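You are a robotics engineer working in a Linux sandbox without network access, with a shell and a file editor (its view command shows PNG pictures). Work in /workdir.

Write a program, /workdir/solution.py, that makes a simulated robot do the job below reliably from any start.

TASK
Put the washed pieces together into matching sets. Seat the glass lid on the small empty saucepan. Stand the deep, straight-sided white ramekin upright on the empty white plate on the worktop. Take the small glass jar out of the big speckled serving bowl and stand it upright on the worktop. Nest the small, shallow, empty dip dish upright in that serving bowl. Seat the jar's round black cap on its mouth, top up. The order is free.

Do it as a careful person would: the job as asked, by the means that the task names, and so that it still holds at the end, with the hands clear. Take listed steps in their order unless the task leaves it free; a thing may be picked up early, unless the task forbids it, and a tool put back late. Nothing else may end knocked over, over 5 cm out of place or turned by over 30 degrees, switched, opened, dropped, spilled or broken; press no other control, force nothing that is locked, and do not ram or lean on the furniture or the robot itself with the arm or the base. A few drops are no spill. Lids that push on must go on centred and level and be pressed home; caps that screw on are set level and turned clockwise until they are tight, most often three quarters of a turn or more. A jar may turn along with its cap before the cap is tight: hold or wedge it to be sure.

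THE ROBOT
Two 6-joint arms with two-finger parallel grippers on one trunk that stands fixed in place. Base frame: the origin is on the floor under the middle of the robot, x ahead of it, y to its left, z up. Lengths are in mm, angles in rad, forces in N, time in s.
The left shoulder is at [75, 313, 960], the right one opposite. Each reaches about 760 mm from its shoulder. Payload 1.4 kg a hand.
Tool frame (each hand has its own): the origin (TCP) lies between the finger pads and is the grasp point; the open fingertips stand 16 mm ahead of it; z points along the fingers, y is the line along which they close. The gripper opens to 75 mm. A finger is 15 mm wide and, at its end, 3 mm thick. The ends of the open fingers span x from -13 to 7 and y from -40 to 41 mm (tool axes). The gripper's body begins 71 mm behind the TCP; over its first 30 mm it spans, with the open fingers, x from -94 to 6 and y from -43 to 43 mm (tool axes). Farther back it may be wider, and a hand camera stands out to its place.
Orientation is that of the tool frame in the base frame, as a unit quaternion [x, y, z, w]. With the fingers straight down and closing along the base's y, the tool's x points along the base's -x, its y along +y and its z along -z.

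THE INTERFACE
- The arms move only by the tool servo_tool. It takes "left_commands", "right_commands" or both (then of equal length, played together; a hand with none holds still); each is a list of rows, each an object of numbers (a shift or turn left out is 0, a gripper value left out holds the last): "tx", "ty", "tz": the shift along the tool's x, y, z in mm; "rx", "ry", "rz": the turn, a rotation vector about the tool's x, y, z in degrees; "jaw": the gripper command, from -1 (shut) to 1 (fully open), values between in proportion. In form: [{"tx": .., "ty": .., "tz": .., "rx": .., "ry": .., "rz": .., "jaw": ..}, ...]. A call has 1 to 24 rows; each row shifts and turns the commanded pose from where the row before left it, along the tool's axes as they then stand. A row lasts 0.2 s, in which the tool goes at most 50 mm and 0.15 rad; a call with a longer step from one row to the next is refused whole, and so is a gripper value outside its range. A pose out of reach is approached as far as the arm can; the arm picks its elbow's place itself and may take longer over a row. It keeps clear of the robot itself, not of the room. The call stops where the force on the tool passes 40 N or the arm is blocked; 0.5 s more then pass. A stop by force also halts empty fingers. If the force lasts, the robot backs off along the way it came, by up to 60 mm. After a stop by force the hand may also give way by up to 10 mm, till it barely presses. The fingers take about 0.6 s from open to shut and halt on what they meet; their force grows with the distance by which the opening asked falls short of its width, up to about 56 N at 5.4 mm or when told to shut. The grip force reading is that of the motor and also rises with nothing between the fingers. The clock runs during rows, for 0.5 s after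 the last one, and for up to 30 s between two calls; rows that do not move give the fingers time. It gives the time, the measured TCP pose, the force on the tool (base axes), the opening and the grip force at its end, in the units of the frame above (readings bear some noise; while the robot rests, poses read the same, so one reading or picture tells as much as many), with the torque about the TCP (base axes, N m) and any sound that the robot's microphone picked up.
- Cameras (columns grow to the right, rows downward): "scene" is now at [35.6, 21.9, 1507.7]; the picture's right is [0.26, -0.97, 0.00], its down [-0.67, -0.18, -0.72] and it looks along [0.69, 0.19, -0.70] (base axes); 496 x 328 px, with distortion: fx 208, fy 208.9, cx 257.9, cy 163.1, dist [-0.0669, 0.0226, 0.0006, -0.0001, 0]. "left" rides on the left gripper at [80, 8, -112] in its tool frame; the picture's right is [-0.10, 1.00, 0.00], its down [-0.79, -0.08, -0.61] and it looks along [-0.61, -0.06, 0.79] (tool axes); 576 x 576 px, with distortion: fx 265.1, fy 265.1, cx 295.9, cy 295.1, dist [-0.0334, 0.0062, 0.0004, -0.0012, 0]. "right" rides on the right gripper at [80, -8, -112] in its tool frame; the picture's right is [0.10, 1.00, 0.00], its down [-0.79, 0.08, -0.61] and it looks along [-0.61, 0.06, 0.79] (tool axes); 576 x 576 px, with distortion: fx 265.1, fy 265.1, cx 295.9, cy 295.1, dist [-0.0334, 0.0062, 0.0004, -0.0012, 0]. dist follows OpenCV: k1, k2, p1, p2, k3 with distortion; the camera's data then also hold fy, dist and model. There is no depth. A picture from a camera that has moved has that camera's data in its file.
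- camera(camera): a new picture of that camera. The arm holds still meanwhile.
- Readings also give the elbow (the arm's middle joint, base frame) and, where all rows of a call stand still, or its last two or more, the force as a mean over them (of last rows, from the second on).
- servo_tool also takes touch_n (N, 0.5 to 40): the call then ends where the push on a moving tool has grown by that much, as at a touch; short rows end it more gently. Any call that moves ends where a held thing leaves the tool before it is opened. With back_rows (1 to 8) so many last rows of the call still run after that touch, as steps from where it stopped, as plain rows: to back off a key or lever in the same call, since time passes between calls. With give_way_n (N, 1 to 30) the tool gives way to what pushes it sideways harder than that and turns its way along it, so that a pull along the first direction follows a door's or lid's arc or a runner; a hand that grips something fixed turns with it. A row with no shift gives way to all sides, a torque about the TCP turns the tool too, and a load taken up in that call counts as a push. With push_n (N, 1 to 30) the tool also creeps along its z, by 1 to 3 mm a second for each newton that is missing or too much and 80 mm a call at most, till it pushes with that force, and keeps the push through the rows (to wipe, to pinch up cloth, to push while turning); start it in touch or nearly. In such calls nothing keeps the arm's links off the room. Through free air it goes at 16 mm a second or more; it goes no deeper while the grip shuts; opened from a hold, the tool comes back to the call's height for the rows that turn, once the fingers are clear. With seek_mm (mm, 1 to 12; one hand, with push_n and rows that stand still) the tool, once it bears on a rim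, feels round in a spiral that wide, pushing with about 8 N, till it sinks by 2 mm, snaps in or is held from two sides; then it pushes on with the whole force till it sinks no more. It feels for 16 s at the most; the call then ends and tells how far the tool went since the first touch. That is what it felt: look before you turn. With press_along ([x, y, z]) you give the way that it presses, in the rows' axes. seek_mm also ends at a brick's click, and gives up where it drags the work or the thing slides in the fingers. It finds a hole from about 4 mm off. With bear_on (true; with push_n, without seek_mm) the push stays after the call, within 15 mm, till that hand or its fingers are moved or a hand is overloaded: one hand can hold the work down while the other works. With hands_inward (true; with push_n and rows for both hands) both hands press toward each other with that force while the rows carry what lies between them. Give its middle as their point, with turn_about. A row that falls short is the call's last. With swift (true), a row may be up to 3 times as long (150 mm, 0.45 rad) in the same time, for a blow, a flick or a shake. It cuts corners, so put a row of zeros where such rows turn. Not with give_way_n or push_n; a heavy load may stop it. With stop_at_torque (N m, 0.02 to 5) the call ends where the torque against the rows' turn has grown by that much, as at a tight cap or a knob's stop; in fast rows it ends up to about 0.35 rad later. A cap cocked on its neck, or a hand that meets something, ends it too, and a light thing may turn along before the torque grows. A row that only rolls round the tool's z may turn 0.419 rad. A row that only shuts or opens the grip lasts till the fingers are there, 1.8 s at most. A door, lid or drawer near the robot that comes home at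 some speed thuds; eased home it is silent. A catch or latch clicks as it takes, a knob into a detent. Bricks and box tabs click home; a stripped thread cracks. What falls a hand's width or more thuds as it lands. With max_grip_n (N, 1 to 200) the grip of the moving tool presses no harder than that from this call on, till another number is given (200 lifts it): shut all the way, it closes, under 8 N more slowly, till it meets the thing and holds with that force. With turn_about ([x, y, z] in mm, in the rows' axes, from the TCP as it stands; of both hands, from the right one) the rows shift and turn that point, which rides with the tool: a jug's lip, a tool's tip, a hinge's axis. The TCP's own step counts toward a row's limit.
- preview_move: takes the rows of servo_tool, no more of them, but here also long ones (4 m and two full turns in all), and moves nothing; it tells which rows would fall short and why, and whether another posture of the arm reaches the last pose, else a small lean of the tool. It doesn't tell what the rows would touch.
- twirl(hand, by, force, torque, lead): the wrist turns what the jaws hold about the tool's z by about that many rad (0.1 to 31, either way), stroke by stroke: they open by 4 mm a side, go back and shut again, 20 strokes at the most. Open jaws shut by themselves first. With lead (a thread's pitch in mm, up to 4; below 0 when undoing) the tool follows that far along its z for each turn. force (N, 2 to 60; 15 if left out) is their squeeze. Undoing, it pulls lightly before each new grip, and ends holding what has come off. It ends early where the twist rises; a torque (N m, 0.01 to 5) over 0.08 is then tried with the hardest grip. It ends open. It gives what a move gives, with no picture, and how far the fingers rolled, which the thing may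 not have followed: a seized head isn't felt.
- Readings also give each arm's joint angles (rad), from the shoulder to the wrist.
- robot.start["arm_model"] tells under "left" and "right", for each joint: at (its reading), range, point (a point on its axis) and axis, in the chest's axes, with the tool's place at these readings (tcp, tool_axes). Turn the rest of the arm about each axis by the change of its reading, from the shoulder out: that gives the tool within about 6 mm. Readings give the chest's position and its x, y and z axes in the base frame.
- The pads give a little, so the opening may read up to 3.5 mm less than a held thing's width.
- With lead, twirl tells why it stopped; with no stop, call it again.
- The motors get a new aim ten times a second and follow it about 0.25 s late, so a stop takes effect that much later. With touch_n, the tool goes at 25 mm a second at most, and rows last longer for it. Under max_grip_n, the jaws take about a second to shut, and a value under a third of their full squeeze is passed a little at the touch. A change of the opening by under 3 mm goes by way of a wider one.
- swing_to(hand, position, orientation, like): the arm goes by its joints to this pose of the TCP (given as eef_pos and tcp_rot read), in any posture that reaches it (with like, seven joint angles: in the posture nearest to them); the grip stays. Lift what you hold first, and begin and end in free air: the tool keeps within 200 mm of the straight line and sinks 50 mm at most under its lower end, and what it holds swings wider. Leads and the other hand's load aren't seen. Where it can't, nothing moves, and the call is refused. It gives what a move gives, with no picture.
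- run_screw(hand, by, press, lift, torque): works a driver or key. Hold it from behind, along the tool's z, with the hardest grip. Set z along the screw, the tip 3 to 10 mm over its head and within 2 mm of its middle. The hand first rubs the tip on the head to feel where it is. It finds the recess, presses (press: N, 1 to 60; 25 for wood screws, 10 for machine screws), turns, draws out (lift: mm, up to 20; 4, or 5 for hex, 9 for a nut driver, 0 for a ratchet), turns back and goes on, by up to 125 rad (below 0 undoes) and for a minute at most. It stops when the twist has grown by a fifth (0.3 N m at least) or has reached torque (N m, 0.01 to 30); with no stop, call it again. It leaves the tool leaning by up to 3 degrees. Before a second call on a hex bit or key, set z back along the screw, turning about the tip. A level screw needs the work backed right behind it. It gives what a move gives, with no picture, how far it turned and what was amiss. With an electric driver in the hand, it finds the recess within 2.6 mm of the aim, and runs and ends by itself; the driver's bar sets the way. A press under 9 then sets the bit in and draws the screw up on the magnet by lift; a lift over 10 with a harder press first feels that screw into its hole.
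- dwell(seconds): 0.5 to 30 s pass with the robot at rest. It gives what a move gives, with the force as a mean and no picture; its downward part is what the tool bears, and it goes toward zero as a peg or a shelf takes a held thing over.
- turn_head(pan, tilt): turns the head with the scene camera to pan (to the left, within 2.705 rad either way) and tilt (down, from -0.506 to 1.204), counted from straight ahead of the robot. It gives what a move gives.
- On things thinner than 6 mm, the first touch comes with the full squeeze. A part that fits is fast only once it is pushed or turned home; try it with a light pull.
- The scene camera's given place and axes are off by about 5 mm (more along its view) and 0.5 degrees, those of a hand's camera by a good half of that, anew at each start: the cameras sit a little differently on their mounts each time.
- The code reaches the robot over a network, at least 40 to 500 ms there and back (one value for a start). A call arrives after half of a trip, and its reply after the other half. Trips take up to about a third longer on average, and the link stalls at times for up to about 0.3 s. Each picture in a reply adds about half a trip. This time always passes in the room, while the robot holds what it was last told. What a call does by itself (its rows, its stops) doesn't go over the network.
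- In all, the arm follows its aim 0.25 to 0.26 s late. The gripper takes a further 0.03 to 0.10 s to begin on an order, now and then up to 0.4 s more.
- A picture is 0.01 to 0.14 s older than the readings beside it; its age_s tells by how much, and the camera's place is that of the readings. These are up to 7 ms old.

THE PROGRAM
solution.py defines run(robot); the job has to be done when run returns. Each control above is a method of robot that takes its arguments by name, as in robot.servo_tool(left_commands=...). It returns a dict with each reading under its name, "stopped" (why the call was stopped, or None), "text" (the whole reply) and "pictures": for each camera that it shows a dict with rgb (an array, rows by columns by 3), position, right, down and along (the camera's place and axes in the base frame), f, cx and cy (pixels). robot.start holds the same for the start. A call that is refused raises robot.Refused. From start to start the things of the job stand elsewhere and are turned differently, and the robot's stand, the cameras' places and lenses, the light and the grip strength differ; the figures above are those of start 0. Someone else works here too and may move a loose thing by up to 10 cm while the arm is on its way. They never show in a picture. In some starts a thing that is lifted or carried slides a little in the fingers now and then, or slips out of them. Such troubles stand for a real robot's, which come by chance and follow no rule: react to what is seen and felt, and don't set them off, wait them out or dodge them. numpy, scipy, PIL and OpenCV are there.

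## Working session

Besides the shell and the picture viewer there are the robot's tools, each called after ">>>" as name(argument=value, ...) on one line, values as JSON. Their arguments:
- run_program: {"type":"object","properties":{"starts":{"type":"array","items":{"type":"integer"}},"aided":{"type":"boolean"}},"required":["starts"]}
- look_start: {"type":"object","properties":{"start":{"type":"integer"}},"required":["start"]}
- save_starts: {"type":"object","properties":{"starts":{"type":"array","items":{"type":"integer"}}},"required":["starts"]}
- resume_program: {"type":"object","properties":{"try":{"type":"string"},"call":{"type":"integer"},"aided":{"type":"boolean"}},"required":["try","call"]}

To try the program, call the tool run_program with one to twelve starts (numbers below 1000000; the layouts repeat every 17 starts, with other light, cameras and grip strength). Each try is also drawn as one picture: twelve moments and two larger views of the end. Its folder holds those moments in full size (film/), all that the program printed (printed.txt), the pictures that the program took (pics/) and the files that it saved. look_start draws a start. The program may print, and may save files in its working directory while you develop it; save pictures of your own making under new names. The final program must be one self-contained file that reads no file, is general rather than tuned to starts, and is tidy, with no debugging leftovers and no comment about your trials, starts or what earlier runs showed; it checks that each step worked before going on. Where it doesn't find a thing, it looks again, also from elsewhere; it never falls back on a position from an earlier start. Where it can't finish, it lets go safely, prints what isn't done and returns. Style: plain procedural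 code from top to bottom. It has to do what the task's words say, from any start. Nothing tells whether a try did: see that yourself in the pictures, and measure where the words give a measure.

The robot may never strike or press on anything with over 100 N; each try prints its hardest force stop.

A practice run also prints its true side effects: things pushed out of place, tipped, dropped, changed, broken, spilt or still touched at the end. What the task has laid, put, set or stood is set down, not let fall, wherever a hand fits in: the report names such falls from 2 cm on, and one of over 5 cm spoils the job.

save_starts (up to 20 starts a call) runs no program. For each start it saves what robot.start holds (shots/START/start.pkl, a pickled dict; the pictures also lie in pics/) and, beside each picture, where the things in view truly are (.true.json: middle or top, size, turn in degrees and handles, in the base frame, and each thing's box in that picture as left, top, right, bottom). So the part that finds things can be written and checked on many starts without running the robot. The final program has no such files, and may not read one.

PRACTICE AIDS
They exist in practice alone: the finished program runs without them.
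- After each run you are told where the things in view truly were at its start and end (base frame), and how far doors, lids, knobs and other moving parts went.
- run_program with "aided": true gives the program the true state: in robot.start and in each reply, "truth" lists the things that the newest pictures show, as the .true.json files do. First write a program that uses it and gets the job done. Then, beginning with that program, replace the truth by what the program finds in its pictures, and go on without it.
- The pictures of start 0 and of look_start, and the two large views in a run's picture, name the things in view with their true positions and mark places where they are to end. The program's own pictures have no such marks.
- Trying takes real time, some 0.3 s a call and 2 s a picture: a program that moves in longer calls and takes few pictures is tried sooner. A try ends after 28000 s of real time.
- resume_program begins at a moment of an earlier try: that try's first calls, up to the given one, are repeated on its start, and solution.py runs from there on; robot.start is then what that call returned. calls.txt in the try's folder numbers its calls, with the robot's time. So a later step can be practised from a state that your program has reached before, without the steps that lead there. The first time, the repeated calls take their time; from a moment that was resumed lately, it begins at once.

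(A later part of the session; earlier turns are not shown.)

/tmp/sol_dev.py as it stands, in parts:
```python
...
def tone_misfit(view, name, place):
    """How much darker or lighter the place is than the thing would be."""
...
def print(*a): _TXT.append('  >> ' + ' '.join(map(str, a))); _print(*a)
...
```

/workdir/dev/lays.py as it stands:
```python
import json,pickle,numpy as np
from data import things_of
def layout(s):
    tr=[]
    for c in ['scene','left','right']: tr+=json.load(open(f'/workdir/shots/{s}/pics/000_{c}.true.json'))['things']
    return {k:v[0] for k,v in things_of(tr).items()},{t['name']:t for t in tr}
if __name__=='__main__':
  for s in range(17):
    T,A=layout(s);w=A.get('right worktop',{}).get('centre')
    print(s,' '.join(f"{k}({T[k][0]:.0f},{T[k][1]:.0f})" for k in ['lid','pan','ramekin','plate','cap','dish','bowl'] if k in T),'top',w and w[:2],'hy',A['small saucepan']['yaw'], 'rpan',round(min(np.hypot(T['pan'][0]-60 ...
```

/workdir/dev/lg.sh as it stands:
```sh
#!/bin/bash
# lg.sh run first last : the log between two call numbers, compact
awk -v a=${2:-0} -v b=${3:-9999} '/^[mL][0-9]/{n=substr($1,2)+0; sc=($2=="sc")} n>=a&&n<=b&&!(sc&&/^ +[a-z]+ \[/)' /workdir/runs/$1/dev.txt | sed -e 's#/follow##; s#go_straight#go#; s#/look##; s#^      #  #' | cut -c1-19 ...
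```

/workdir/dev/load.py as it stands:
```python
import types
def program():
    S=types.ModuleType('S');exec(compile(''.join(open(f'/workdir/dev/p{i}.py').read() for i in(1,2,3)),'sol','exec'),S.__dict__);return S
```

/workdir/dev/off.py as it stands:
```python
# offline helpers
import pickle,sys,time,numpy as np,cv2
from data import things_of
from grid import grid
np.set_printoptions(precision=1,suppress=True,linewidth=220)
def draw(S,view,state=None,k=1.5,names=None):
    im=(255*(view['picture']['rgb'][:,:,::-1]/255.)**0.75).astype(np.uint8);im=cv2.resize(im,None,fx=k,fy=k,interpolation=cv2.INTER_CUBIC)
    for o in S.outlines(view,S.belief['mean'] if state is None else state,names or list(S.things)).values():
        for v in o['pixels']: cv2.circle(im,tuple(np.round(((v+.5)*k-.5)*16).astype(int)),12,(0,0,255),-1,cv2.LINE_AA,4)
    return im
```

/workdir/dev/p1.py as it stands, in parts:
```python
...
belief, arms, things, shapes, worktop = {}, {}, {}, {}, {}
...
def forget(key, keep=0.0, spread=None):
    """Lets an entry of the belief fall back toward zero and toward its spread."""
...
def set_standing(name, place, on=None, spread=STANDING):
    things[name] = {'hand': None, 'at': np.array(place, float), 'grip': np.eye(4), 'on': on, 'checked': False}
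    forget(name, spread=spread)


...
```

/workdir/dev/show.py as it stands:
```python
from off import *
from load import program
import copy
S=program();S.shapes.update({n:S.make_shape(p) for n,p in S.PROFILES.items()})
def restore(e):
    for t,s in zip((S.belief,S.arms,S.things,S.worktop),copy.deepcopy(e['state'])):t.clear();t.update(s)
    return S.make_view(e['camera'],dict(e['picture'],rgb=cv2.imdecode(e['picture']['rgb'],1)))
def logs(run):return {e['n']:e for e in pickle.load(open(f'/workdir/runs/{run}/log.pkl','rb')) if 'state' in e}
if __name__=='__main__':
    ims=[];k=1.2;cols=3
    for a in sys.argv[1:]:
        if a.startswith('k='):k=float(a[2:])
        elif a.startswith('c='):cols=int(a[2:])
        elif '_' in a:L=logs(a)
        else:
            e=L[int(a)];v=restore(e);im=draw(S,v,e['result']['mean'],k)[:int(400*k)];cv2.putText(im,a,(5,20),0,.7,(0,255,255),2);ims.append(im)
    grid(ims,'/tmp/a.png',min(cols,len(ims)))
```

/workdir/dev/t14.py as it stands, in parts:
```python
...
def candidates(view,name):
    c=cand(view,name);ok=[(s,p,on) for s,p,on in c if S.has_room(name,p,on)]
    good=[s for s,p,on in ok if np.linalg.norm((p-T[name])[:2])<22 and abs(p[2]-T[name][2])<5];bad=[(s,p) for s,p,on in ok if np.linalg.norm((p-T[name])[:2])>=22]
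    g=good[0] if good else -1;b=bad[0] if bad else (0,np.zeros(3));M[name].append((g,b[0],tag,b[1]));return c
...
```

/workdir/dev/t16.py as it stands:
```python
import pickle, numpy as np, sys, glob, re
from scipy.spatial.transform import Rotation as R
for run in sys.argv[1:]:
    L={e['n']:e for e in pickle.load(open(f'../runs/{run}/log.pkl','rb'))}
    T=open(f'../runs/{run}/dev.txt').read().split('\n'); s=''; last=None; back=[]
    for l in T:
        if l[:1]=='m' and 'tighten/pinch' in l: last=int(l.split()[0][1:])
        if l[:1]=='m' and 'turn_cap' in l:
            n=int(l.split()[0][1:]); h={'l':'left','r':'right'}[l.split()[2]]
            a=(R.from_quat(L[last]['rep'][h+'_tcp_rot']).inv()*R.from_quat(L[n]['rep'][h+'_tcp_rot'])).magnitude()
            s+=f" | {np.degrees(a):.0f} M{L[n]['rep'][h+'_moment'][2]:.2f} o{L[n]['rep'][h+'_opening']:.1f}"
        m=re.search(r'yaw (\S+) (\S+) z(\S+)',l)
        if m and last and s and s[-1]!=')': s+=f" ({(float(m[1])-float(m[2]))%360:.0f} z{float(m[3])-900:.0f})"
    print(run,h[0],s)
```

```bash
cd /workdir/dev; export OMP_NUM_THREADS=1; python t16.py 025_start{44,32,33,22,23,25,61,34}; ./lg.sh 025_start34 0 60 | head -60
```

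```text
025_start44 r  | 75 M0.10 o49.6 (255 z85) | 75 M0.12 o49.6 (179 z84) | 75 M0.11 o49.5 (103 z84) | 50 M1.01 o49.3 (60 z83) | 1 M0.73 o49.2 (60 z83)
025_start32 l  | 76 M0.08 o49.2 (276 z85) | 76 M0.12 o49.2 (200 z85) | 75 M0.09 o48.8 (125 z84) | 44 M0.64 o48.8 (82 z83) | 7 M1.01 o49.6 (81 z83)
025_start33 l  | 75 M0.09 o49.7 (250 z86) | 76 M0.13 o49.7 (175 z85) | 75 M0.16 o49.5 (99 z84) | 53 M1.43 o49.1 (55 z84) | 3 M1.14 o49.3 (55 z83)
025_start22 r  | 75 M0.20 o49.6 (245 z85) | 74 M0.09 o49.6 (170 z85) | 75 M0.08 o49.6 (96 z84) | 49 M1.08 o49.6 (50 z84) | 2 M1.05 o49.6 (49 z83)
025_start23 r  | 75 M0.11 o49.4 (246 z85) | 75 M0.09 o49.6 (171 z84) | 74 M0.15 o49.6 (98 z84) | 50 M0.75 o49.6 (49 z83) | 2 M0.95 o49.4 (49 z83)
025_start25 r  | 75 M0.10 o49.7 (253 z85) | 74 M0.10 o49.7 (179 z84) | 75 M0.10 o49.3 (105 z84) | 51 M0.78 o49.3 (57 z84) | 3 M0.73 o49.3 (56 z83)
025_start61 r  | 75 M0.11 o49.6 (255 z85) | 75 M0.11 o49.6 (180 z85) | 75 M0.08 o49.6 (103 z84) | 50 M1.04 o49.0 (61 z83) | 1 M0.93 o49.0 (61 z83)
025_start34 l  | 74 M0.10 o49.8 (245 z86) | 74 M0.13 o49.8 (172 z85) | 74 M0.11 o49.8 (98 z85) | 49 M0.62 o49.3 (50 z84) | 7 M0.85 o49.6 (48 z83)
m1 t4 l leave_start [228 559 1078] short[-1.9 -1.3 -2.1] F[2 2 0] o75.0/0
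m2 t8 r leave_start [230 -559 1081] short[0.4 0.5 0.5] F[-1 4 -4] o75.0/0
L3 sc search/survey/survey d5/0.7 bow 0.55/112 pla 0.49/42 pan 0.39/47 cap 0.84/15 ram 0.59/71 lid 0.58/145 dis 0.70/54 jar 0.53/33
m4 t16 l move/find_grasp/inspect/travel [264 616 1228] short[-0.0 0.5 3.1] F[-1 -3 -5] o75.0/0
m5 t20 l move/find_grasp/inspect/travel [446 298 1209] short[3.8 -1.2 -4.3] F[3 1 3] o75.0/0
m6 t23 l move/find_grasp/inspect/travel [389 298 1130] short[-4.5 -1.4 2.5] F[2 -0 3] o75.0/0
L8 le move/find_grasp/inspect/look d16/3.9 pan 0.24/55 lid* 0.27/294 gain [2] MOVED | lid [410.0 299.4 985.9] t0.0 err[-68.0 -27.5 85.9] tt0
  >> Setback: the lid is not where it was thought to be.
m10 t39 l recover/free_hand/release [388 298 1130] short[-5.2 -1.4 2.3] F[-0 0 1] o75.0/0
m11 t41 l recover/free_hand/release/set_fingers [388 298 1130] short[-5.2 -1.4 2.3] F[-1 -0 -0] o75.0/0
m12 t43 l recover/free_hand/rise [389 298 1139] short[0.6 0.7 -1.2] F[1 0 -1] o75.0/0
m13 t46 l recover/park/travel [442 297 1213] short[1.3 -0.3 -2.5] F[2 -1 2] o75.0/0
m14 t50 l recover/park/travel [263 609 1235] short[-1.5 -4.9 8.0] F[2 -0 2] o75.0/0
m15 t55 l recover/park/travel [229 560 1073] short[-1.4 0.1 -7.1] F[2 4 3] o75.0/0
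L16 sc search/survey/survey d3/0.3 bow 0.56/112 pla 0.49/42 pan 0.51/116 cap 0.84/15 ram 0.59/73 dis 0.71/56 jar 0.55/34 lid 0.42/100
  >> Setback: no hand can bring the lid to its place.
L17 sc search/survey/survey d1/0.2 bow 0.57/113 pla 0.49/42 pan 0.19/27 cap 0.84/15 ram 0.59/73 dis 0.71/56 jar 0.56/34 lid 0.58/144
m18 t63 l move/find_grasp/inspect/travel [265 620 1217] short[-0.5 0.2 -0.3] F[-2 -4 -9] o75.0/0
m19 t66 l move/find_grasp/inspect/travel [445 299 1201] short[2.2 -1.1 -2.6] F[-2 1 -4] o75.0/0
m20 t70 l move/find_grasp/inspect/travel [394 299 1131] short[-1.9 -1.5 2.9] F[4 1 3] o75.0/0
L22 le move/find_grasp/inspect/look d19/3.9 pan 0.19/60 lid* 0.27/281 gain [2] MOVED | lid [415.0 304.8 985.9] t0.0 err[-62.9 -22.2 85.9] tt0
  >> Setback: the lid is not where it was thought to be.
m24 t82 l recover/free_hand/release [392 299 1129] short[-3.4 -1.1 1.5] F[-1 -0 -1] o75.0/0
m25 t84 l recover/free_hand/release/set_fingers [392 299 1129] short[-3.6 -1.1 1.5] F[1 0 -1] o75.0/0
m26 t86 l recover/free_hand/rise [393 299 1139] short[1.0 -0.3 -0.7] F[-2 1 -3] o75.0/0
m27 t90 l recover/park/travel [440 299 1213] short[-2.0 0.3 -1.9] F[-2 1 -3] o75.0/0
m28 t93 l recover/park/travel [265 614 1233] short[-0.0 -0.2 5.9] F[2 1 3] o75.0/0
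m29 t98 l recover/park/travel [232 561 1081] short[1.4 0.6 0.9] F[1 3 2] o75.0/0
L30 sc search/survey/survey d1/0.1 bow 0.58/115 pla 0.49/42 pan 0.52/116 cap 0.84/14 ram 0.58/73 dis 0.70/56 jar 0.54/34
L32 sc search/survey/survey d8/0.8 bow 0.45/118 pan 0.47/120 cap 0.47/16 ram 0.41/74 dis 0.55/53 jar 0.46/36 pla 0.47/44
L34 sc search/survey/survey d2/0.2 bow 0.70/120 pan 0.46/117 cap 0.78/14 ram 0.58/74 dis 0.68/55 jar 0.56/39 pla 0.49/45
L36 sc search/survey/survey d1/0.0 bow 0.58/115 pan 0.50/116 cap 0.84/14 ram 0.60/73 dis 0.72/56 jar 0.57/35 pla 0.47/42
m37 t112 r search/travel [266 -617 1218] short[0.2 -1.3 -4.0] F[2 -1 2] o75.0/0
m38 t116 r search/travel [399 -110 1213] short[-2.4 0.7 -1.0] F[3 1 4] o75.0/0
m39 t122 r search/travel [418 -103 1070] short[2.0 -0.5 5.0] F[5 3 4] o75.0/0
L41 ri search/look d4/4.0 bow 0.48/208 pan 0.26/125 cap 0.82/9 ram 0.47/139 dis 0.74/112 jar 0.51/63 pla 0.50/62
  bowl [640.9 -117.8 900.3] t0.1 err[10.9 7.1 0.8] tt0
  pan [420.8 292.5 899.8] t0.0 err[-265.3 -36.5 -2.3] tt0
  cap [457.0 154.5 900.0] t0.0 err[7.0 14.5 0.2] tt0
  ramekin [438.3 60.5 899.9] t0.0 err[-1.7 10.5 -0.1] tt0
  dish [415.2 -127.6 900.1] t0.0 err[5.2 6.4 0.1] tt0
  jar [642.4 -115.9 907.0] t0.0 err[12.4 9.1 -0.0] tt0
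  plate [642.4 109.7 900.0] t0.1 err[12.4 14.7 0.0] tt0
L43 ri search/survey/survey d1/0.1 bow 0.51/206 cap 0.81/9 ram 0.49/139 dis 0.74/112 jar 0.53/63 pla 0.56/61 pan 0.34/127 lid 0.48/53
  bowl [640.1 -117.8 900.4] t0.1 err[10.1 7.1 0.9] tt0
  cap [456.7 154.0 900.0] t0.0 err[6.7 14.0 0.2] tt0
  ramekin [438.3 60.3 899.9] t0.0 err[-1.6 10.3 -0.1] tt0
  dish [415.2 -127.6 900.1] t0.0 err[5.2 6.4 0.1] tt0
  jar [641.7 -116.0 907.0] t0.0 err[11.7 9.0 -0.0] tt0
  plate [640.8 109.0 900.0] t0.1 err[10.8 14.0 -0.0] tt0
  pan [469.3 441.0 900.0] t0.0 err[-216.7 112.0 -2.1] tt0
  lid [619.6 562.3 900.0] t0.0 err[141.6 235.4 0.0] tt0
m44 t141 r search/park/travel [408 -104 1207] short[-1.5 -0.0 4.3] F[0 -1 -2] o75.0/0
m45 t145 r search/park/travel [272 -622 1211] short[2.2 1.4 -5.4] F[2 -2 4] o75.0/0
m46 t150 r search/park/travel [230 -567 1085] short[0.0 -6.5 5.1] F[2 -2 3] o75.0/0
m47 t154 l move/find_grasp/inspect/travel [269 622 1212] short[-1.5 2.4 -1.8] F[2 4 6] o75.0/0
m48 t158 l move/find_grasp/inspect/travel [445 475 1179] short[1.9 -0.6 0.2] F[-0 1 1] o75.0/0
m49 t162 l move/find_grasp/inspect/travel [561 551 1037] short[-2.6 0.9 1.9] F[2 3 4] o75.0/0
L51 le move/find_grasp/inspect/look d22/7.5 pla 0.38/14 pan 0.19/104 lid* 0.30/244 gain [3] MOVED | lid [623.2 543.2 900.0] t0.0 err[145.2 216.2 0.0] tt0
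  >> Setback: the lid is not where it was thought to be.
```

```bash
cd /workdir/dev; ./lg.sh 025_start61 0 40 | head -30; grep -n ">>" ../runs/025_start{61,33,22,34}/dev.txt | cut -c1-160
```

```text
m1 t4 l leave_start [229 559 1078] short[-1.4 -0.6 -2.1] F[-1 -2 -1] o75.0/0
m2 t8 r leave_start [231 -561 1078] short[0.8 -0.5 -1.6] F[-2 3 -3] o75.0/0
L3 sc search/survey/survey d2/0.1 bow 0.71/74 pla 0.81/31 pan 0.61/73 cap 0.81/12 ram 0.58/50 lid 0.61/119 dis 0.71/34 jar 0.46/28
m4 t16 l move/find_grasp/inspect/travel [269 622 1213] short[1.5 0.1 0.5] F[-0 -3 -4] o75.0/0
m5 t21 l move/find_grasp/inspect/travel [435 72 1180] short[0.0 0.1 1.3] F[0 -1 1] o75.0/0
m6 t26 l move/find_grasp/inspect/travel [453 59 1034] short[-0.4 -0.9 -1.0] F[3 -3 1] o75.0/0
L8 le move/find_grasp/inspect/look d15/7.8 lid* 0.69/294 gain [-0] | lid [479.2 49.6 900.1] t0.0 err[8.2 2.6 0.1] tt0
m9 t44 l move/pick_up/straddle/travel [475 53 990] short[0.2 1.8 0.9] F[3 -3 -1] o75.0/0
m10 t46 l move/pick_up/straddle/go [476 51 978] short[0.8 0.8 1.2] F[1 -0 3] o75.0/0
m11 t48 l move/pick_up/straddle/go [475 50 950] short[-0.6 -1.1 -0.1] F[0 0 2] o75.0/0
m12 t50 l move/pick_up/pinch/set_fingers [475 50 950] short[-0.6 -1.1 -0.1] F[1 2 3] o39.7/60
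m13 t53 l move/pick_up/go [474 50 979] short[-0.8 0.6 -6.5] F[-1 0 -5] o39.7/60
L15 le move/pick_up/look d4/1.4 lid* 0.43/286 gain [-50] | lid [475.0 50.4 926.9] t1.3 err[5.8 2.8 -1.1] tt1
m16 t59 l move/set_down/travel [472 50 1035] short[0.5 0.4 -0.2] F[0 1 -5] o39.7/59
m17 t63 l move/set_down/travel [690 57 1085] short[-0.4 -0.4 5.4] F[-14 6 -7] o39.7/60
L19 le move/set_down/look d2/0.4 pla 0.17/13 pan* 0.51/297 lid* 0.73/283 gain [87 48] MOVED | lid [690.6 57.2 1039.1] t0.9 err[4.9 7.4 -0.9] tt2 | pan [741.9 36.6 899.9] t0.0 err[11.8 8.6 -2
m20 t70 l move/set_down/travel [743 37 1079] short[-0.1 0.3 1.7] F[-10 4 -6] o39.7/60
L22 le move/set_down/look d2/0.2 pan* 0.71/236 lid* 0.71/283 gain [1 6] | lid [740.8 37.6 1034.7] t0.5 err[3.7 9.9 -0.3] tt1 | pan [742.7 35.7 899.9] t0.0 err[12.6 7.7 -2.2] tt0
m23 t76 l move/set_down/travel [743 36 1078] short[-0.3 0.0 -0.3] F[-10 4 -5] o39.7/60
m24 t78 l move/set_down/go [745 34 1043] short[1.1 -1.9 -9.0] F[10 -4 -1] o39.7/60
m25 t80 l move/set_down/settle/go [744 35 1045] short[-0.3 0.3 -7.1] F[8 -3 -2] o39.7/59
m26 t82 l move/set_down/settle/go [744 36 1057] short[0.0 0.7 4.3] F[-1 1 -6] o39.7/60
m27 t86 l move/set_down/lower/go [747 36 1040] short[2.6 0.0 7.4] F[1 -2 -1] o39.7/60
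m28 t88 l move/set_down/lower/lean_down [747 36 1038] short[0.7 -0.3 11.1] F[5 -2 0] o39.7/59
m29 t90 l move/set_down/lower/lean_down [747 36 1039] short[0.9 0.1 13.1] F[6 -2 -1] o39.7/60
m30 t92 l move/set_down/lower/lean_down [747 36 1037] short[0.6 -0.1 11.0] F[6 -2 1] o39.7/60
m31 t94 l move/set_down/lower/lean_down [747 36 1037] short[0.7 -0.5 12.6] F[8 -4 4] o39.7/60
m32 t96 l move/set_down/rise [746 37 1038] short[-2.2 -0.8 -8.4] F[-7 2 -2] o39.7/60
m33 t98 l move/set_down/go [742 37 1041] short[-1.6 1.7 -11.2] F[-10 5 -3] o39.7/60
m34 t100 l move/set_down/settle/go [743 37 1041] short[-0.8 1.5 -11.2] F[6 -2 0] o39.7/60
../runs/025_start61/dev.txt:65:  >> Setback: no hand can bring the lid to its place.
../runs/025_start61/dev.txt:119:  >> Setback: the ramekin is not where it was thought to be.
../runs/025_start61/dev.txt:362:  >> All pieces are in place and the cap is tight.
../runs/025_start33/dev.txt:67:  >> Setback: the left arm stopped: stopped in row 12 (left hand): the held thing left the tool; the commanded pose is now the me
../runs/025_start33/dev.txt:86:  >> Setback: the ramekin is not where it was thought to be.
../runs/025_start33/dev.txt:192:  >> Setback: the dish is not where it was thought to be.
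../runs/025_start33/dev.txt:359:  >> All pieces are in place and the cap is tight.
../runs/025_start22/dev.txt:134:  >> Setback: the dish is not where it was thought to be.
../runs/025_start22/dev.txt:314:  >> All pieces are in place and the cap is tight.
../runs/025_start34/dev.txt:16:  >> Setback: the lid is not where it was thought to be.
../runs/025_start34/dev.txt:32:  >> Setback: no hand can bring the lid to its place.
../runs/025_start34/dev.txt:46:  >> Setback: the lid is not where it was thought to be.
../runs/025_start34/dev.txt:112:  >> Setback: the lid is not where it was thought to be.
../runs/025_start34/dev.txt:365:  >> Not done: lid.
```

```bash
cd /workdir/dev; export OMP_NUM_THREADS=1; cat b14.sh; cat t14.py; python show.py k=2.4 c=1 025_start34 3; python - <<'E'
from show import *
L=logs('025_start34'); e=L[3]; v=restore(e)
S.things.clear()
for k in S.PROFILES: S.forget(k)
S.set_standing('bowl',(632,-123,900)); S.set_standing('plate',(632,97,900))
for n in ('pan','lid'):
    print(n,[(round(float(s),2),p[:2].round().tolist(),round(float(S.tone_misfit(v,n,p)),2)) for s,p,on in S.candidates(v,n)[:6]])
E
```

```text
#!/bin/bash
export OMP_NUM_THREADS=1; rm -f /tmp/M1.pkl; m=$1; shift; python t14.py $m 1 "$@" & python t14.py $m 0 "$@"; wait
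# finder benchmark: python t14.py start|later part [patches]; prints each thing's worst margins and the errors
from show import *
from lays import layout
import glob,os,collections
mode,part=sys.argv[1],int(sys.argv[2])
for a in sys.argv[3:]:exec(open(a).read(),S.__dict__)
M=collections.defaultdict(list);cand=S.candidates;T={};tag=''
def candidates(view,name):
    c=cand(view,name);ok=[(s,p,on) for s,p,on in c if S.has_room(name,p,on)]
    good=[s for s,p,on in ok if np.linalg.norm((p-T[name])[:2])<22 and abs(p[2]-T[name][2])<5];bad=[(s,p) for s,p,on in ok if np.linalg.norm((p-T[name])[:2])>=22]
    g=good[0] if good else -1;b=bad[0] if bad else (0,np.zeros(3));M[name].append((g,b[0],tag,b[1]));return c
S.candidates=candidates;t0=time.time()
if mode=='start':
    for s in sorted(map(int,os.listdir('../shots')))[part::2]:
        d=pickle.load(open(f'../shots/{s}/start.pkl','rb'));S.begin(d);T=layout(s%17)[0];tag=str(s)
        v=S.make_view('scene',d['pictures']['scene'])
        if not S.find_worktop(v):print(s,'no worktop');continue
        S.find_missing(v)
else:
    for run in ['015_start8','016_start0','016_start6','017_start0','017_start10','017_start20','017_start31','016_start10'][part::2]:
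        last=None
        for n,e in logs(run).items():
            if e['camera']!='scene':continue
            T={k:c[0]-(0,0,S.shapes[k]['height']/2+2*(k=='pan')) for k,c in e['true'].items()};key=np.array([T[k] for k in sorted(T)])
            if last is not None and abs(key-last).max()<15 or max(c[1] or 0 for c in e['true'].values())>4:continue
            last=key;v=restore(e);S.worktop.update(doubted=[],seated={k for k in S.SEATS if T[k][2]>904});tag=f'{run[2:3]}_{run[9:]}:{n}';full=copy.deepcopy(dict(S.things));S.belief['mean']=e['result']['mean'].copy()
            for name in ('lid','jar','cap','ramekin','dish'):
                S.things.clear();S.things.update({k:t for k,t in copy.deepcopy(full).items() if k!=name and t['on']!=name and np.linalg.norm(S.frame(t['at'])[:2,3]-T[k][:2])<40})
                m=S.belief['mean'].copy();S.find_missing(v);S.belief['mean']=m
pickle.dump(dict(M),open(f'/tmp/M{part}.pkl','wb'))
if part==0:
    time.sleep(1)
    while not os.path.exists('/tmp/M1.pkl'):time.sleep(1)
    time.sleep(1)
    for k,v in pickle.load(open('/tmp/M1.pkl','rb')).items():M[k]+=v
    os.remove('/tmp/M1.pkl')
else:sys.exit()
for k,v in M.items():
    hid=sum(x[0]<0 for x in v);v=[x for x in v if x[0]>=0];v.sort(key=lambda x:x[0]-x[1]);g=np.array([x[0] for x in v]);b=np.array([x[1] for x in v])
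    print(f"{k:8} n{len(v)}+{hid} thr{S.LOOKS[k][0]} true {np.percentile(g,[0,10,50]).round(2).tolist()} false {np.percentile(b,[50,90,100]).round(2).tolist()} wrong {(g<=b).sum()} |",' '.join(f'{t} {x:.2f}/{y:.2f}@{p[0]:.0f},{p[1]:.0f}' for x,y,t,p in v[:3]))
print(f'{time.time()-t0:.0f}s',[(t,round(float(g),2)) for g,b,t,p in sorted(M['dish'],key=lambda x:x[0])[:20]])
pan [(0.38, [416.0, 294.0], 0.0), (0.34, [696.0, 350.0], 0.0), (0.2, [604.0, 297.0], 0.0), (0.11, [377.0, 76.0], 0.08), (0.02, [545.0, -112.0], 0.15), (0.02, [828.0, 458.0], 0.17)]
lid [(0.35, [478.0, 350.0], 0.0), (0.2, [800.0, 426.0], 0.0), (0.19, [426.0, 87.0], 0.02), (0.17, [590.0, 535.0], 0.0), (0.14, [692.0, 350.0], 0.11), (0.12, [814.0, 392.0], 0.09)]
```

View /tmp/a.png

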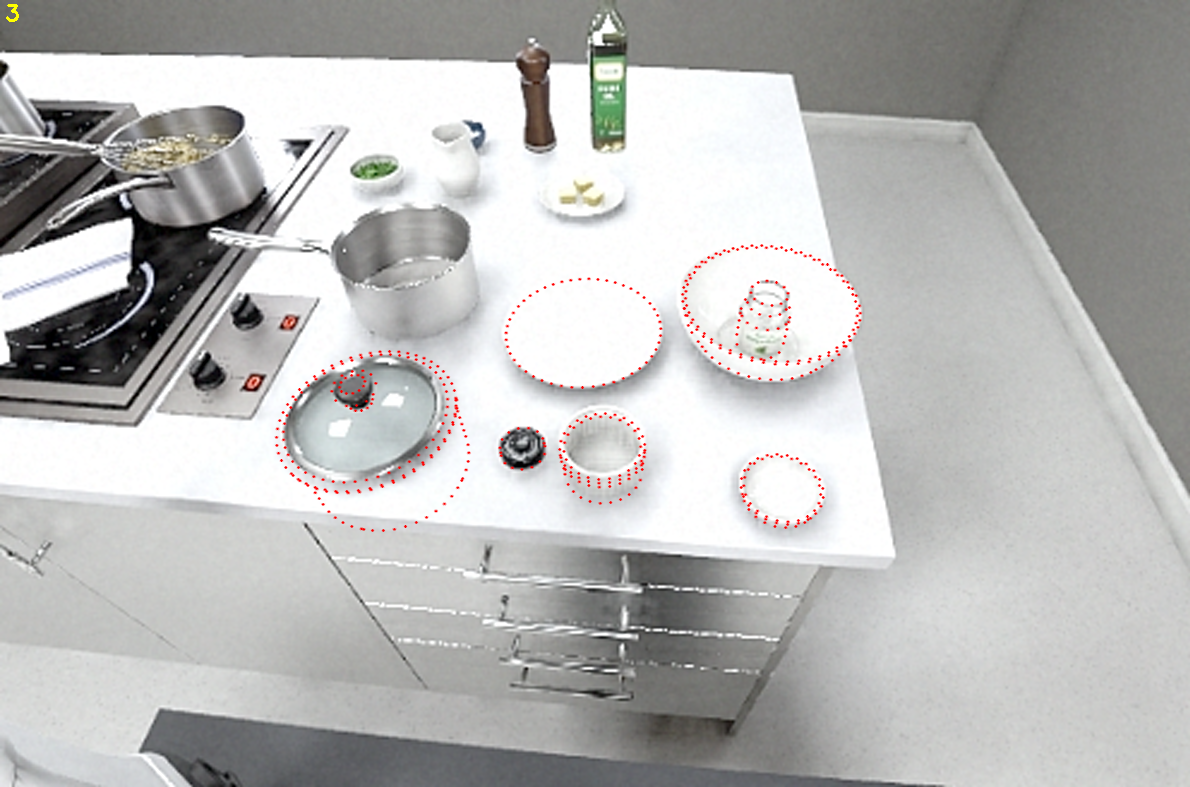

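```bash
cd /workdir/dev; ./lg.sh 025_start61 35 100 | cut -c1-175
```

```text
m35 t102 l move/set_down/settle/go [743 35 1043] short[-0.9 0.4 -9.7] F[1 1 -3] o39.7/60
m36 t104 l move/set_down/settle/go [743 33 1050] short[-0.7 -1.8 -2.3] F[2 0 -2] o39.7/60
m37 t105 l move/set_down/settle/go [744 34 1048] short[0.5 -0.3 -4.6] F[0 -0 -2] o39.7/60
m38 t108 l move/set_down/lower/go [745 33 1040] short[1.0 -2.4 7.2] F[10 -4 -1] o39.7/60
m39 t111 l move/set_down/lower/lean_down [746 34 1037] short[1.3 0.1 10.1] F[-3 1 -2] o39.7/60
m40 t113 l move/set_down/lower/lean_down [746 33 1037] short[0.6 -0.5 12.6] F[-1 0 -2] o39.7/60
m41 t115 l move/set_down/lower/lean_down [746 33 1036] short[0.8 -0.3 11.3] F[-3 1 -2] o39.7/60
m42 t118 l move/set_down/lower/lean_down [746 33 1035] short[0.9 -0.3 11.6] F[4 -2 3] o39.7/60
m43 t120 l move/set_down/let_go/release [746 33 1036] short[0.2 -1.6 13.4] F[-6 3 -1] o39.7/60
m44 t122 l move/set_down/let_go/release/set_fingers [746 33 1037] short[0.7 -0.6 14.4] F[-8 3 -1] o74.9/0
m45 t124 l move/set_down/let_go/rise [747 34 1073] short[0.3 -1.0 0.5] F[-9 4 -1] o74.9/0
m46 t126 l move/set_down/inspect/travel [745 34 1081] short[0.5 -0.2 -4.6] F[-2 0 -2] o74.9/0
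m47 t130 l move/set_down/inspect/travel [550 110 1121] short[2.4 -1.6 0.3] F[10 -4 8] o74.9/0
L49 le move/set_down/inspect/look d4/0.8 lid* 0.63/190 jar 0.44/29 gain [7] | lid [752.9 32.3 987.4] t5.6 err[9.1 8.4 -2.7] tt7
m50 t138 l park/travel [227 556 1079] short[-3.1 -3.8 -0.9] F[2 2 3] o74.9/0
L51 sc search/survey/survey d0/0.1 bow 0.71/74 pla 0.82/31 pan 0.59/58 cap 0.80/12 ram 0.57/50 lid 0.63/98 dis 0.70/34 jar 0.41/28
m52 t144 l move/find_grasp/inspect/travel [550 111 1121] short[2.6 -1.3 -1.2] F[-9 5 -9] o74.9/0
L54 le move/find_grasp/inspect/look d0/0.1 lid* 0.65/208 jar 0.44/31 gain [0] | lid [755.6 31.6 987.3] t5.7 err[11.7 7.8 -2.9] tt7
  >> Setback: no hand can bring the lid to its place.
m56 t151 l recover/free_hand/release [551 110 1126] short[3.4 -1.7 3.8] F[-5 2 -4] o74.9/0
m57 t153 l recover/free_hand/release/set_fingers [551 110 1126] short[3.4 -1.7 3.8] F[-4 2 -4] o74.9/0
m58 t155 l recover/free_hand/rise [535 116 1138] short[-1.2 0.5 1.8] F[-4 2 -3] o74.9/0
m59 t160 l recover/park/travel [228 557 1073] short[-1.8 -3.0 -6.6] F[2 2 2] o74.9/0
L60 sc search/survey/survey d1/0.1 bow 0.71/74 pla 0.82/31 pan 0.59/46 cap 0.80/12 ram 0.57/50 dis 0.71/34 jar 0.43/28 lid 0.55/101
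m61 t166 l move/find_grasp/inspect/travel [551 109 1121] short[2.9 -1.6 0.6] F[-6 2 -4] o74.9/0
L63 le move/find_grasp/inspect/look d1/0.1 jar 0.42/31 lid* 0.55/212 gain [0] | lid [747.7 32.0 985.9] t0.0 err[6.6 8.1 -4.1] tt7
m64 t173 l move/pick_up/straddle/travel [739 36 1069] short[-2.4 0.5 -6.5] F[-9 3 -2] o74.9/0
m65 t175 l move/pick_up/straddle/go [744 33 1068] short[-0.3 -1.2 4.5] F[-1 0 1] o74.9/0
m66 t177 l move/pick_up/straddle/settle/go [745 35 1057] short[1.2 1.3 -6.0] F[3 -1 2] o74.9/0
m67 t179 l move/pick_up/straddle/settle/go [744 34 1062] short[0.5 0.7 -1.8] F[-3 2 -0] o74.9/0
m68 t182 l move/pick_up/straddle/go [744 34 1035] short[0.1 0.6 -1.4] F[0 -0 -1] o74.9/0
m69 t184 l move/pick_up/pinch/set_fingers [744 34 1036] short[0.2 0.4 -0.3] F[1 -1 0] o39.1/59
m70 t187 l move/pick_up/go [742 35 1079] short[-1.9 0.7 8.0] F[-8 3 -5] o39.1/60
L72 le move/pick_up/look d4/0.1 lid* 0.73/279 gain [127] MOVED | lid [738.6 33.4 1032.6] t7.2 err[-2.9 8.4 -0.6] tt7
m73 t194 l move/set_down/travel [682 56 1074] short[0.3 -1.1 -12.5] F[8 -4 -1] o39.1/60
L75 le move/set_down/look d2/0.3 pla 0.23/11 pan* 0.59/308 lid* 0.75/278 gain [-20 4] | lid [684.5 57.2 1028.9] t6.3 err[-0.5 6.2 -1.2] tt6 | pan [728.3 36.8 900.0] t0.0 err[-
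m76 t201 l move/set_down/travel [729 37 1093] short[-0.3 0.0 12.8] F[-11 5 -7] o39.1/60
L78 le move/set_down/look d2/0.1 pan* 0.68/186 lid* 0.72/278 gain [-1 -1] | lid [726.4 38.3 1050.5] t5.6 err[-1.2 8.4 -0.7] tt5 | pan [729.6 36.3 900.0] t0.0 err[-0.4 8.2 -2.2
m79 t207 l move/set_down/travel [728 37 1075] short[-0.7 0.1 -5.7] F[1 0 -2] o39.1/60
m80 t209 l move/set_down/go [733 35 1054] short[0.2 -0.1 -1.4] F[3 -0 -1] o39.1/60
m81 t212 l move/set_down/lower/go [734 35 1036] short[1.4 -0.4 0.6] F[11 -4 -1] o39.1/60
m82 t215 l move/set_down/lower/lean_down [733 35 1035] short[0.3 -0.1 11.0] F[-3 0 -2] o39.1/60
m83 t217 l move/set_down/let_go/release [732 35 1029] short[-0.2 0.5 5.1] F[6 -3 0] o39.1/60
m84 t219 l move/set_down/let_go/release/set_fingers [732 35 1029] short[-0.7 0.3 5.5] F[-1 1 -1] o75.0/0
m85 t223 l move/set_down/let_go/rise [730 36 1077] short[1.1 -0.8 3.2] F[4 -1 0] o75.0/0
m86 t226 l move/set_down/inspect/travel [549 107 1126] short[2.9 -1.3 5.7] F[5 -2 3] o75.0/0
L88 le move/set_down/inspect/look d3/0.6 jar 0.45/31 lid* 0.65/221 gain [2] | lid [733.9 36.7 987.4] t0.9 err[6.1 8.3 1.4] tt0
m89 t234 l park/travel [227 554 1076] short[-3.3 -5.6 -4.1] F[2 2 2] o75.0/0
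L90 sc search/survey/survey d1/0.0 bow 0.72/74 pla 0.81/31 pan 0.50/44 cap 0.80/12 ram 0.56/52 dis 0.72/34 jar 0.41/28 lid 0.59/97
m91 t240 r move/find_grasp/inspect/travel [269 -620 1212] short[0.9 1.9 -0.7] F[1 2 -1] o75.0/0
m92 t244 r move/find_grasp/inspect/travel [450 -251 1179] short[-1.0 -1.6 0.4] F[4 0 5] o75.0/0
m93 t249 r move/find_grasp/inspect/travel [451 -249 1025] short[0.2 1.1 2.2] F[4 0 2] o75.0/0
L95 ri move/find_grasp/inspect/look d13/4.2 ram* 0.67/224 gain [-0] | ramekin [485.9 -250.7 900.2] t0.0 err[6.9 0.3 0.2] tt0
m96 t260 r move/pick_up/straddle/travel [475 -213 982] short[1.1 -2.4 -0.4] F[0 -0 1] o40.1/0
m97 t262 r move/pick_up/straddle/go [473 -211 970] short[-0.9 0.2 -0.9] F[0 -1 2] o40.1/0
L99 ri move/pick_up/straddle/look d2/0.5 ram* 0.33/231 gain [16] MOVED | ramekin [498.3 -238.2 900.2] t0.0 err[-26.7 101.7 0.2] tt0
  >> Setback: the ramekin is not where it was thought to be.
```

```bash
cd /workdir/dev; grep -B3 -A0 ">> Setback: the [rd]" ../runs/025_start{33,22}/dev.txt | sed 's/.*dev.txt.//' | cut -c1-200; sed -n 60,80p ../runs/025_start33/dev.txt | cut -c1-170
```

```text
m72 t169 l move/pick_up/straddle/travel/follow [586 2 989] short[0.2 0.1 -0.3] F[1 0 1] o40.0/0
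m73 t171 l move/pick_up/straddle/go_straight/follow [584 1 970] short[-1.7 -0.3 -7.8] F[6 -3 3] o40.0/0
L75 le move/pick_up/straddle/look/look d3/0.2 ram* 0.38/215 gain [5] MOVED | ramekin [597.8 41.5 906.2] t0.1 err[1.8 3.5 -2.8] tt4
  >> Setback: the ramekin is not where it was thought to be.
--
m166 t382 r move/pick_up/straddle/travel/follow [429 -231 966] short[0.9 -1.1 -1.8] F[-1 1 1] o28.3/0
m167 t383 r move/pick_up/straddle/go_straight/follow [428 -229 956] short[-0.6 0.5 0.2] F[-3 -2 0] o28.3/0
L169 ri move/pick_up/straddle/look/look d3/0.3 dis* 0.36/159 gain [13] MOVED | dish [463.3 -178.9 900.1] t0.1 err[-24.7 -37.8 0.1] tt0
  >> Setback: the dish is not where it was thought to be.
--
m126 t310 r move/pick_up/straddle/travel/follow [386 -327 967] short[1.8 0.7 -1.9] F[-0 0 2] o28.1/0
m127 t311 r move/pick_up/straddle/go_straight/follow [383 -328 956] short[-0.7 -0.6 -0.9] F[0 1 2] o28.1/0
L129 ri move/pick_up/straddle/look/look d1/0.4 dis* 0.30/207 gain [25] MOVED | dish [388.7 -252.8 900.0] t0.0 err[-19.3 -28.8 0.0] tt0
  >> Setback: the dish is not where it was thought to be.
L56 le move/pick_up/straddle/look/look d1/0.2 ram* 0.64/204 gain [2] | ramekin [441.7 -28.7 899.9] t0.0 err[0.7 -0.7 -0.1] tt0
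m57 t134 l move/pick_up/pinch/set_fingers [417 -62 939] short[0.5 -0.9 1.0] F[0 1 1] o6.9/56
m58 t137 l move/pick_up/go_straight/follow [414 -61 966] short[-2.1 1.5 -7.3] F[-1 1 -5] o6.8/56
L60 le move/pick_up/look/look d2/0.4 ram* 0.65/180 gain [2] | ramekin [439.5 -31.2 925.0] t1.8 err[0.3 -0.3 -0.1] tt1
m61 t141 l move/set_down/travel/follow [413 -61 976] short[-1.1 -0.3 -0.3] F[-0 1 -5] o6.8/56
  !! call 62 stopped in row 12 (left hand): the held thing left the tool; the commanded pose is now the measured one ['stopped in row 12 (left hand): the held thing left 
m62 t145 l move/set_down/travel/follow [576 39 1013] short[6.0 -3.3 22.3] F[0 0 1] o0.0/43
  >> Setback: the left arm stopped: stopped in row 12 (left hand): the held thing left the tool; the commanded pose is now the measured one.
m64 t147 l recover/free_hand/release [576 39 1013] short[6.0 -3.3 22.3] F[0 -0 1] o0.0/43
m65 t149 l recover/free_hand/release/set_fingers [576 39 1013] short[5.7 -3.8 22.3] F[1 -0 1] o40.0/0
m66 t152 l recover/free_hand/rise/follow [575 39 1041] short[-0.1 0.3 0.8] F[-6 3 -4] o40.0/0
m67 t157 l recover/park/travel/follow [230 560 1081] short[-0.2 0.2 1.1] F[2 2 3] o75.0/0
L68 sc search/survey/survey d0/0.0 bow 0.74/85 pla 0.76/32 pan 0.60/32 cap 0.82/13 lid 0.60/91 dis 0.75/42 jar 0.65/31 ram 0.60/44
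      bowl [633.8 -174.0 900.2] t0.1 err[3.8 0.9 0.7] tt0
      plate [633.0 48.6 899.7] t0.0 err[3.0 3.6 -0.3] tt0
      pan [673.4 245.5 900.1] t0.1 err[-1.6 3.5 -2.1] tt0
      cap [449.1 91.4 899.9] t0.0 err[-0.9 1.4 0.2] tt0
      lid [677.1 246.1 985.1] t0.3 err[2.2 4.2 -0.9] tt0
      dish [426.3 -187.0 900.0] t0.1 err[1.3 1.0 0.0] tt0
      jar [635.5 -173.9 907.0] t0.0 err[5.5 1.1 0.0] tt0
      ramekin [605.5 40.7 906.2] t0.0 err[9.5 2.7 -2.8] tt4
```

```bash
cd /workdir/dev; export OMP_NUM_THREADS=1; python show.py k=1.5 c=2 025_start61 19 22 75 78
```

```text
(no output)
```

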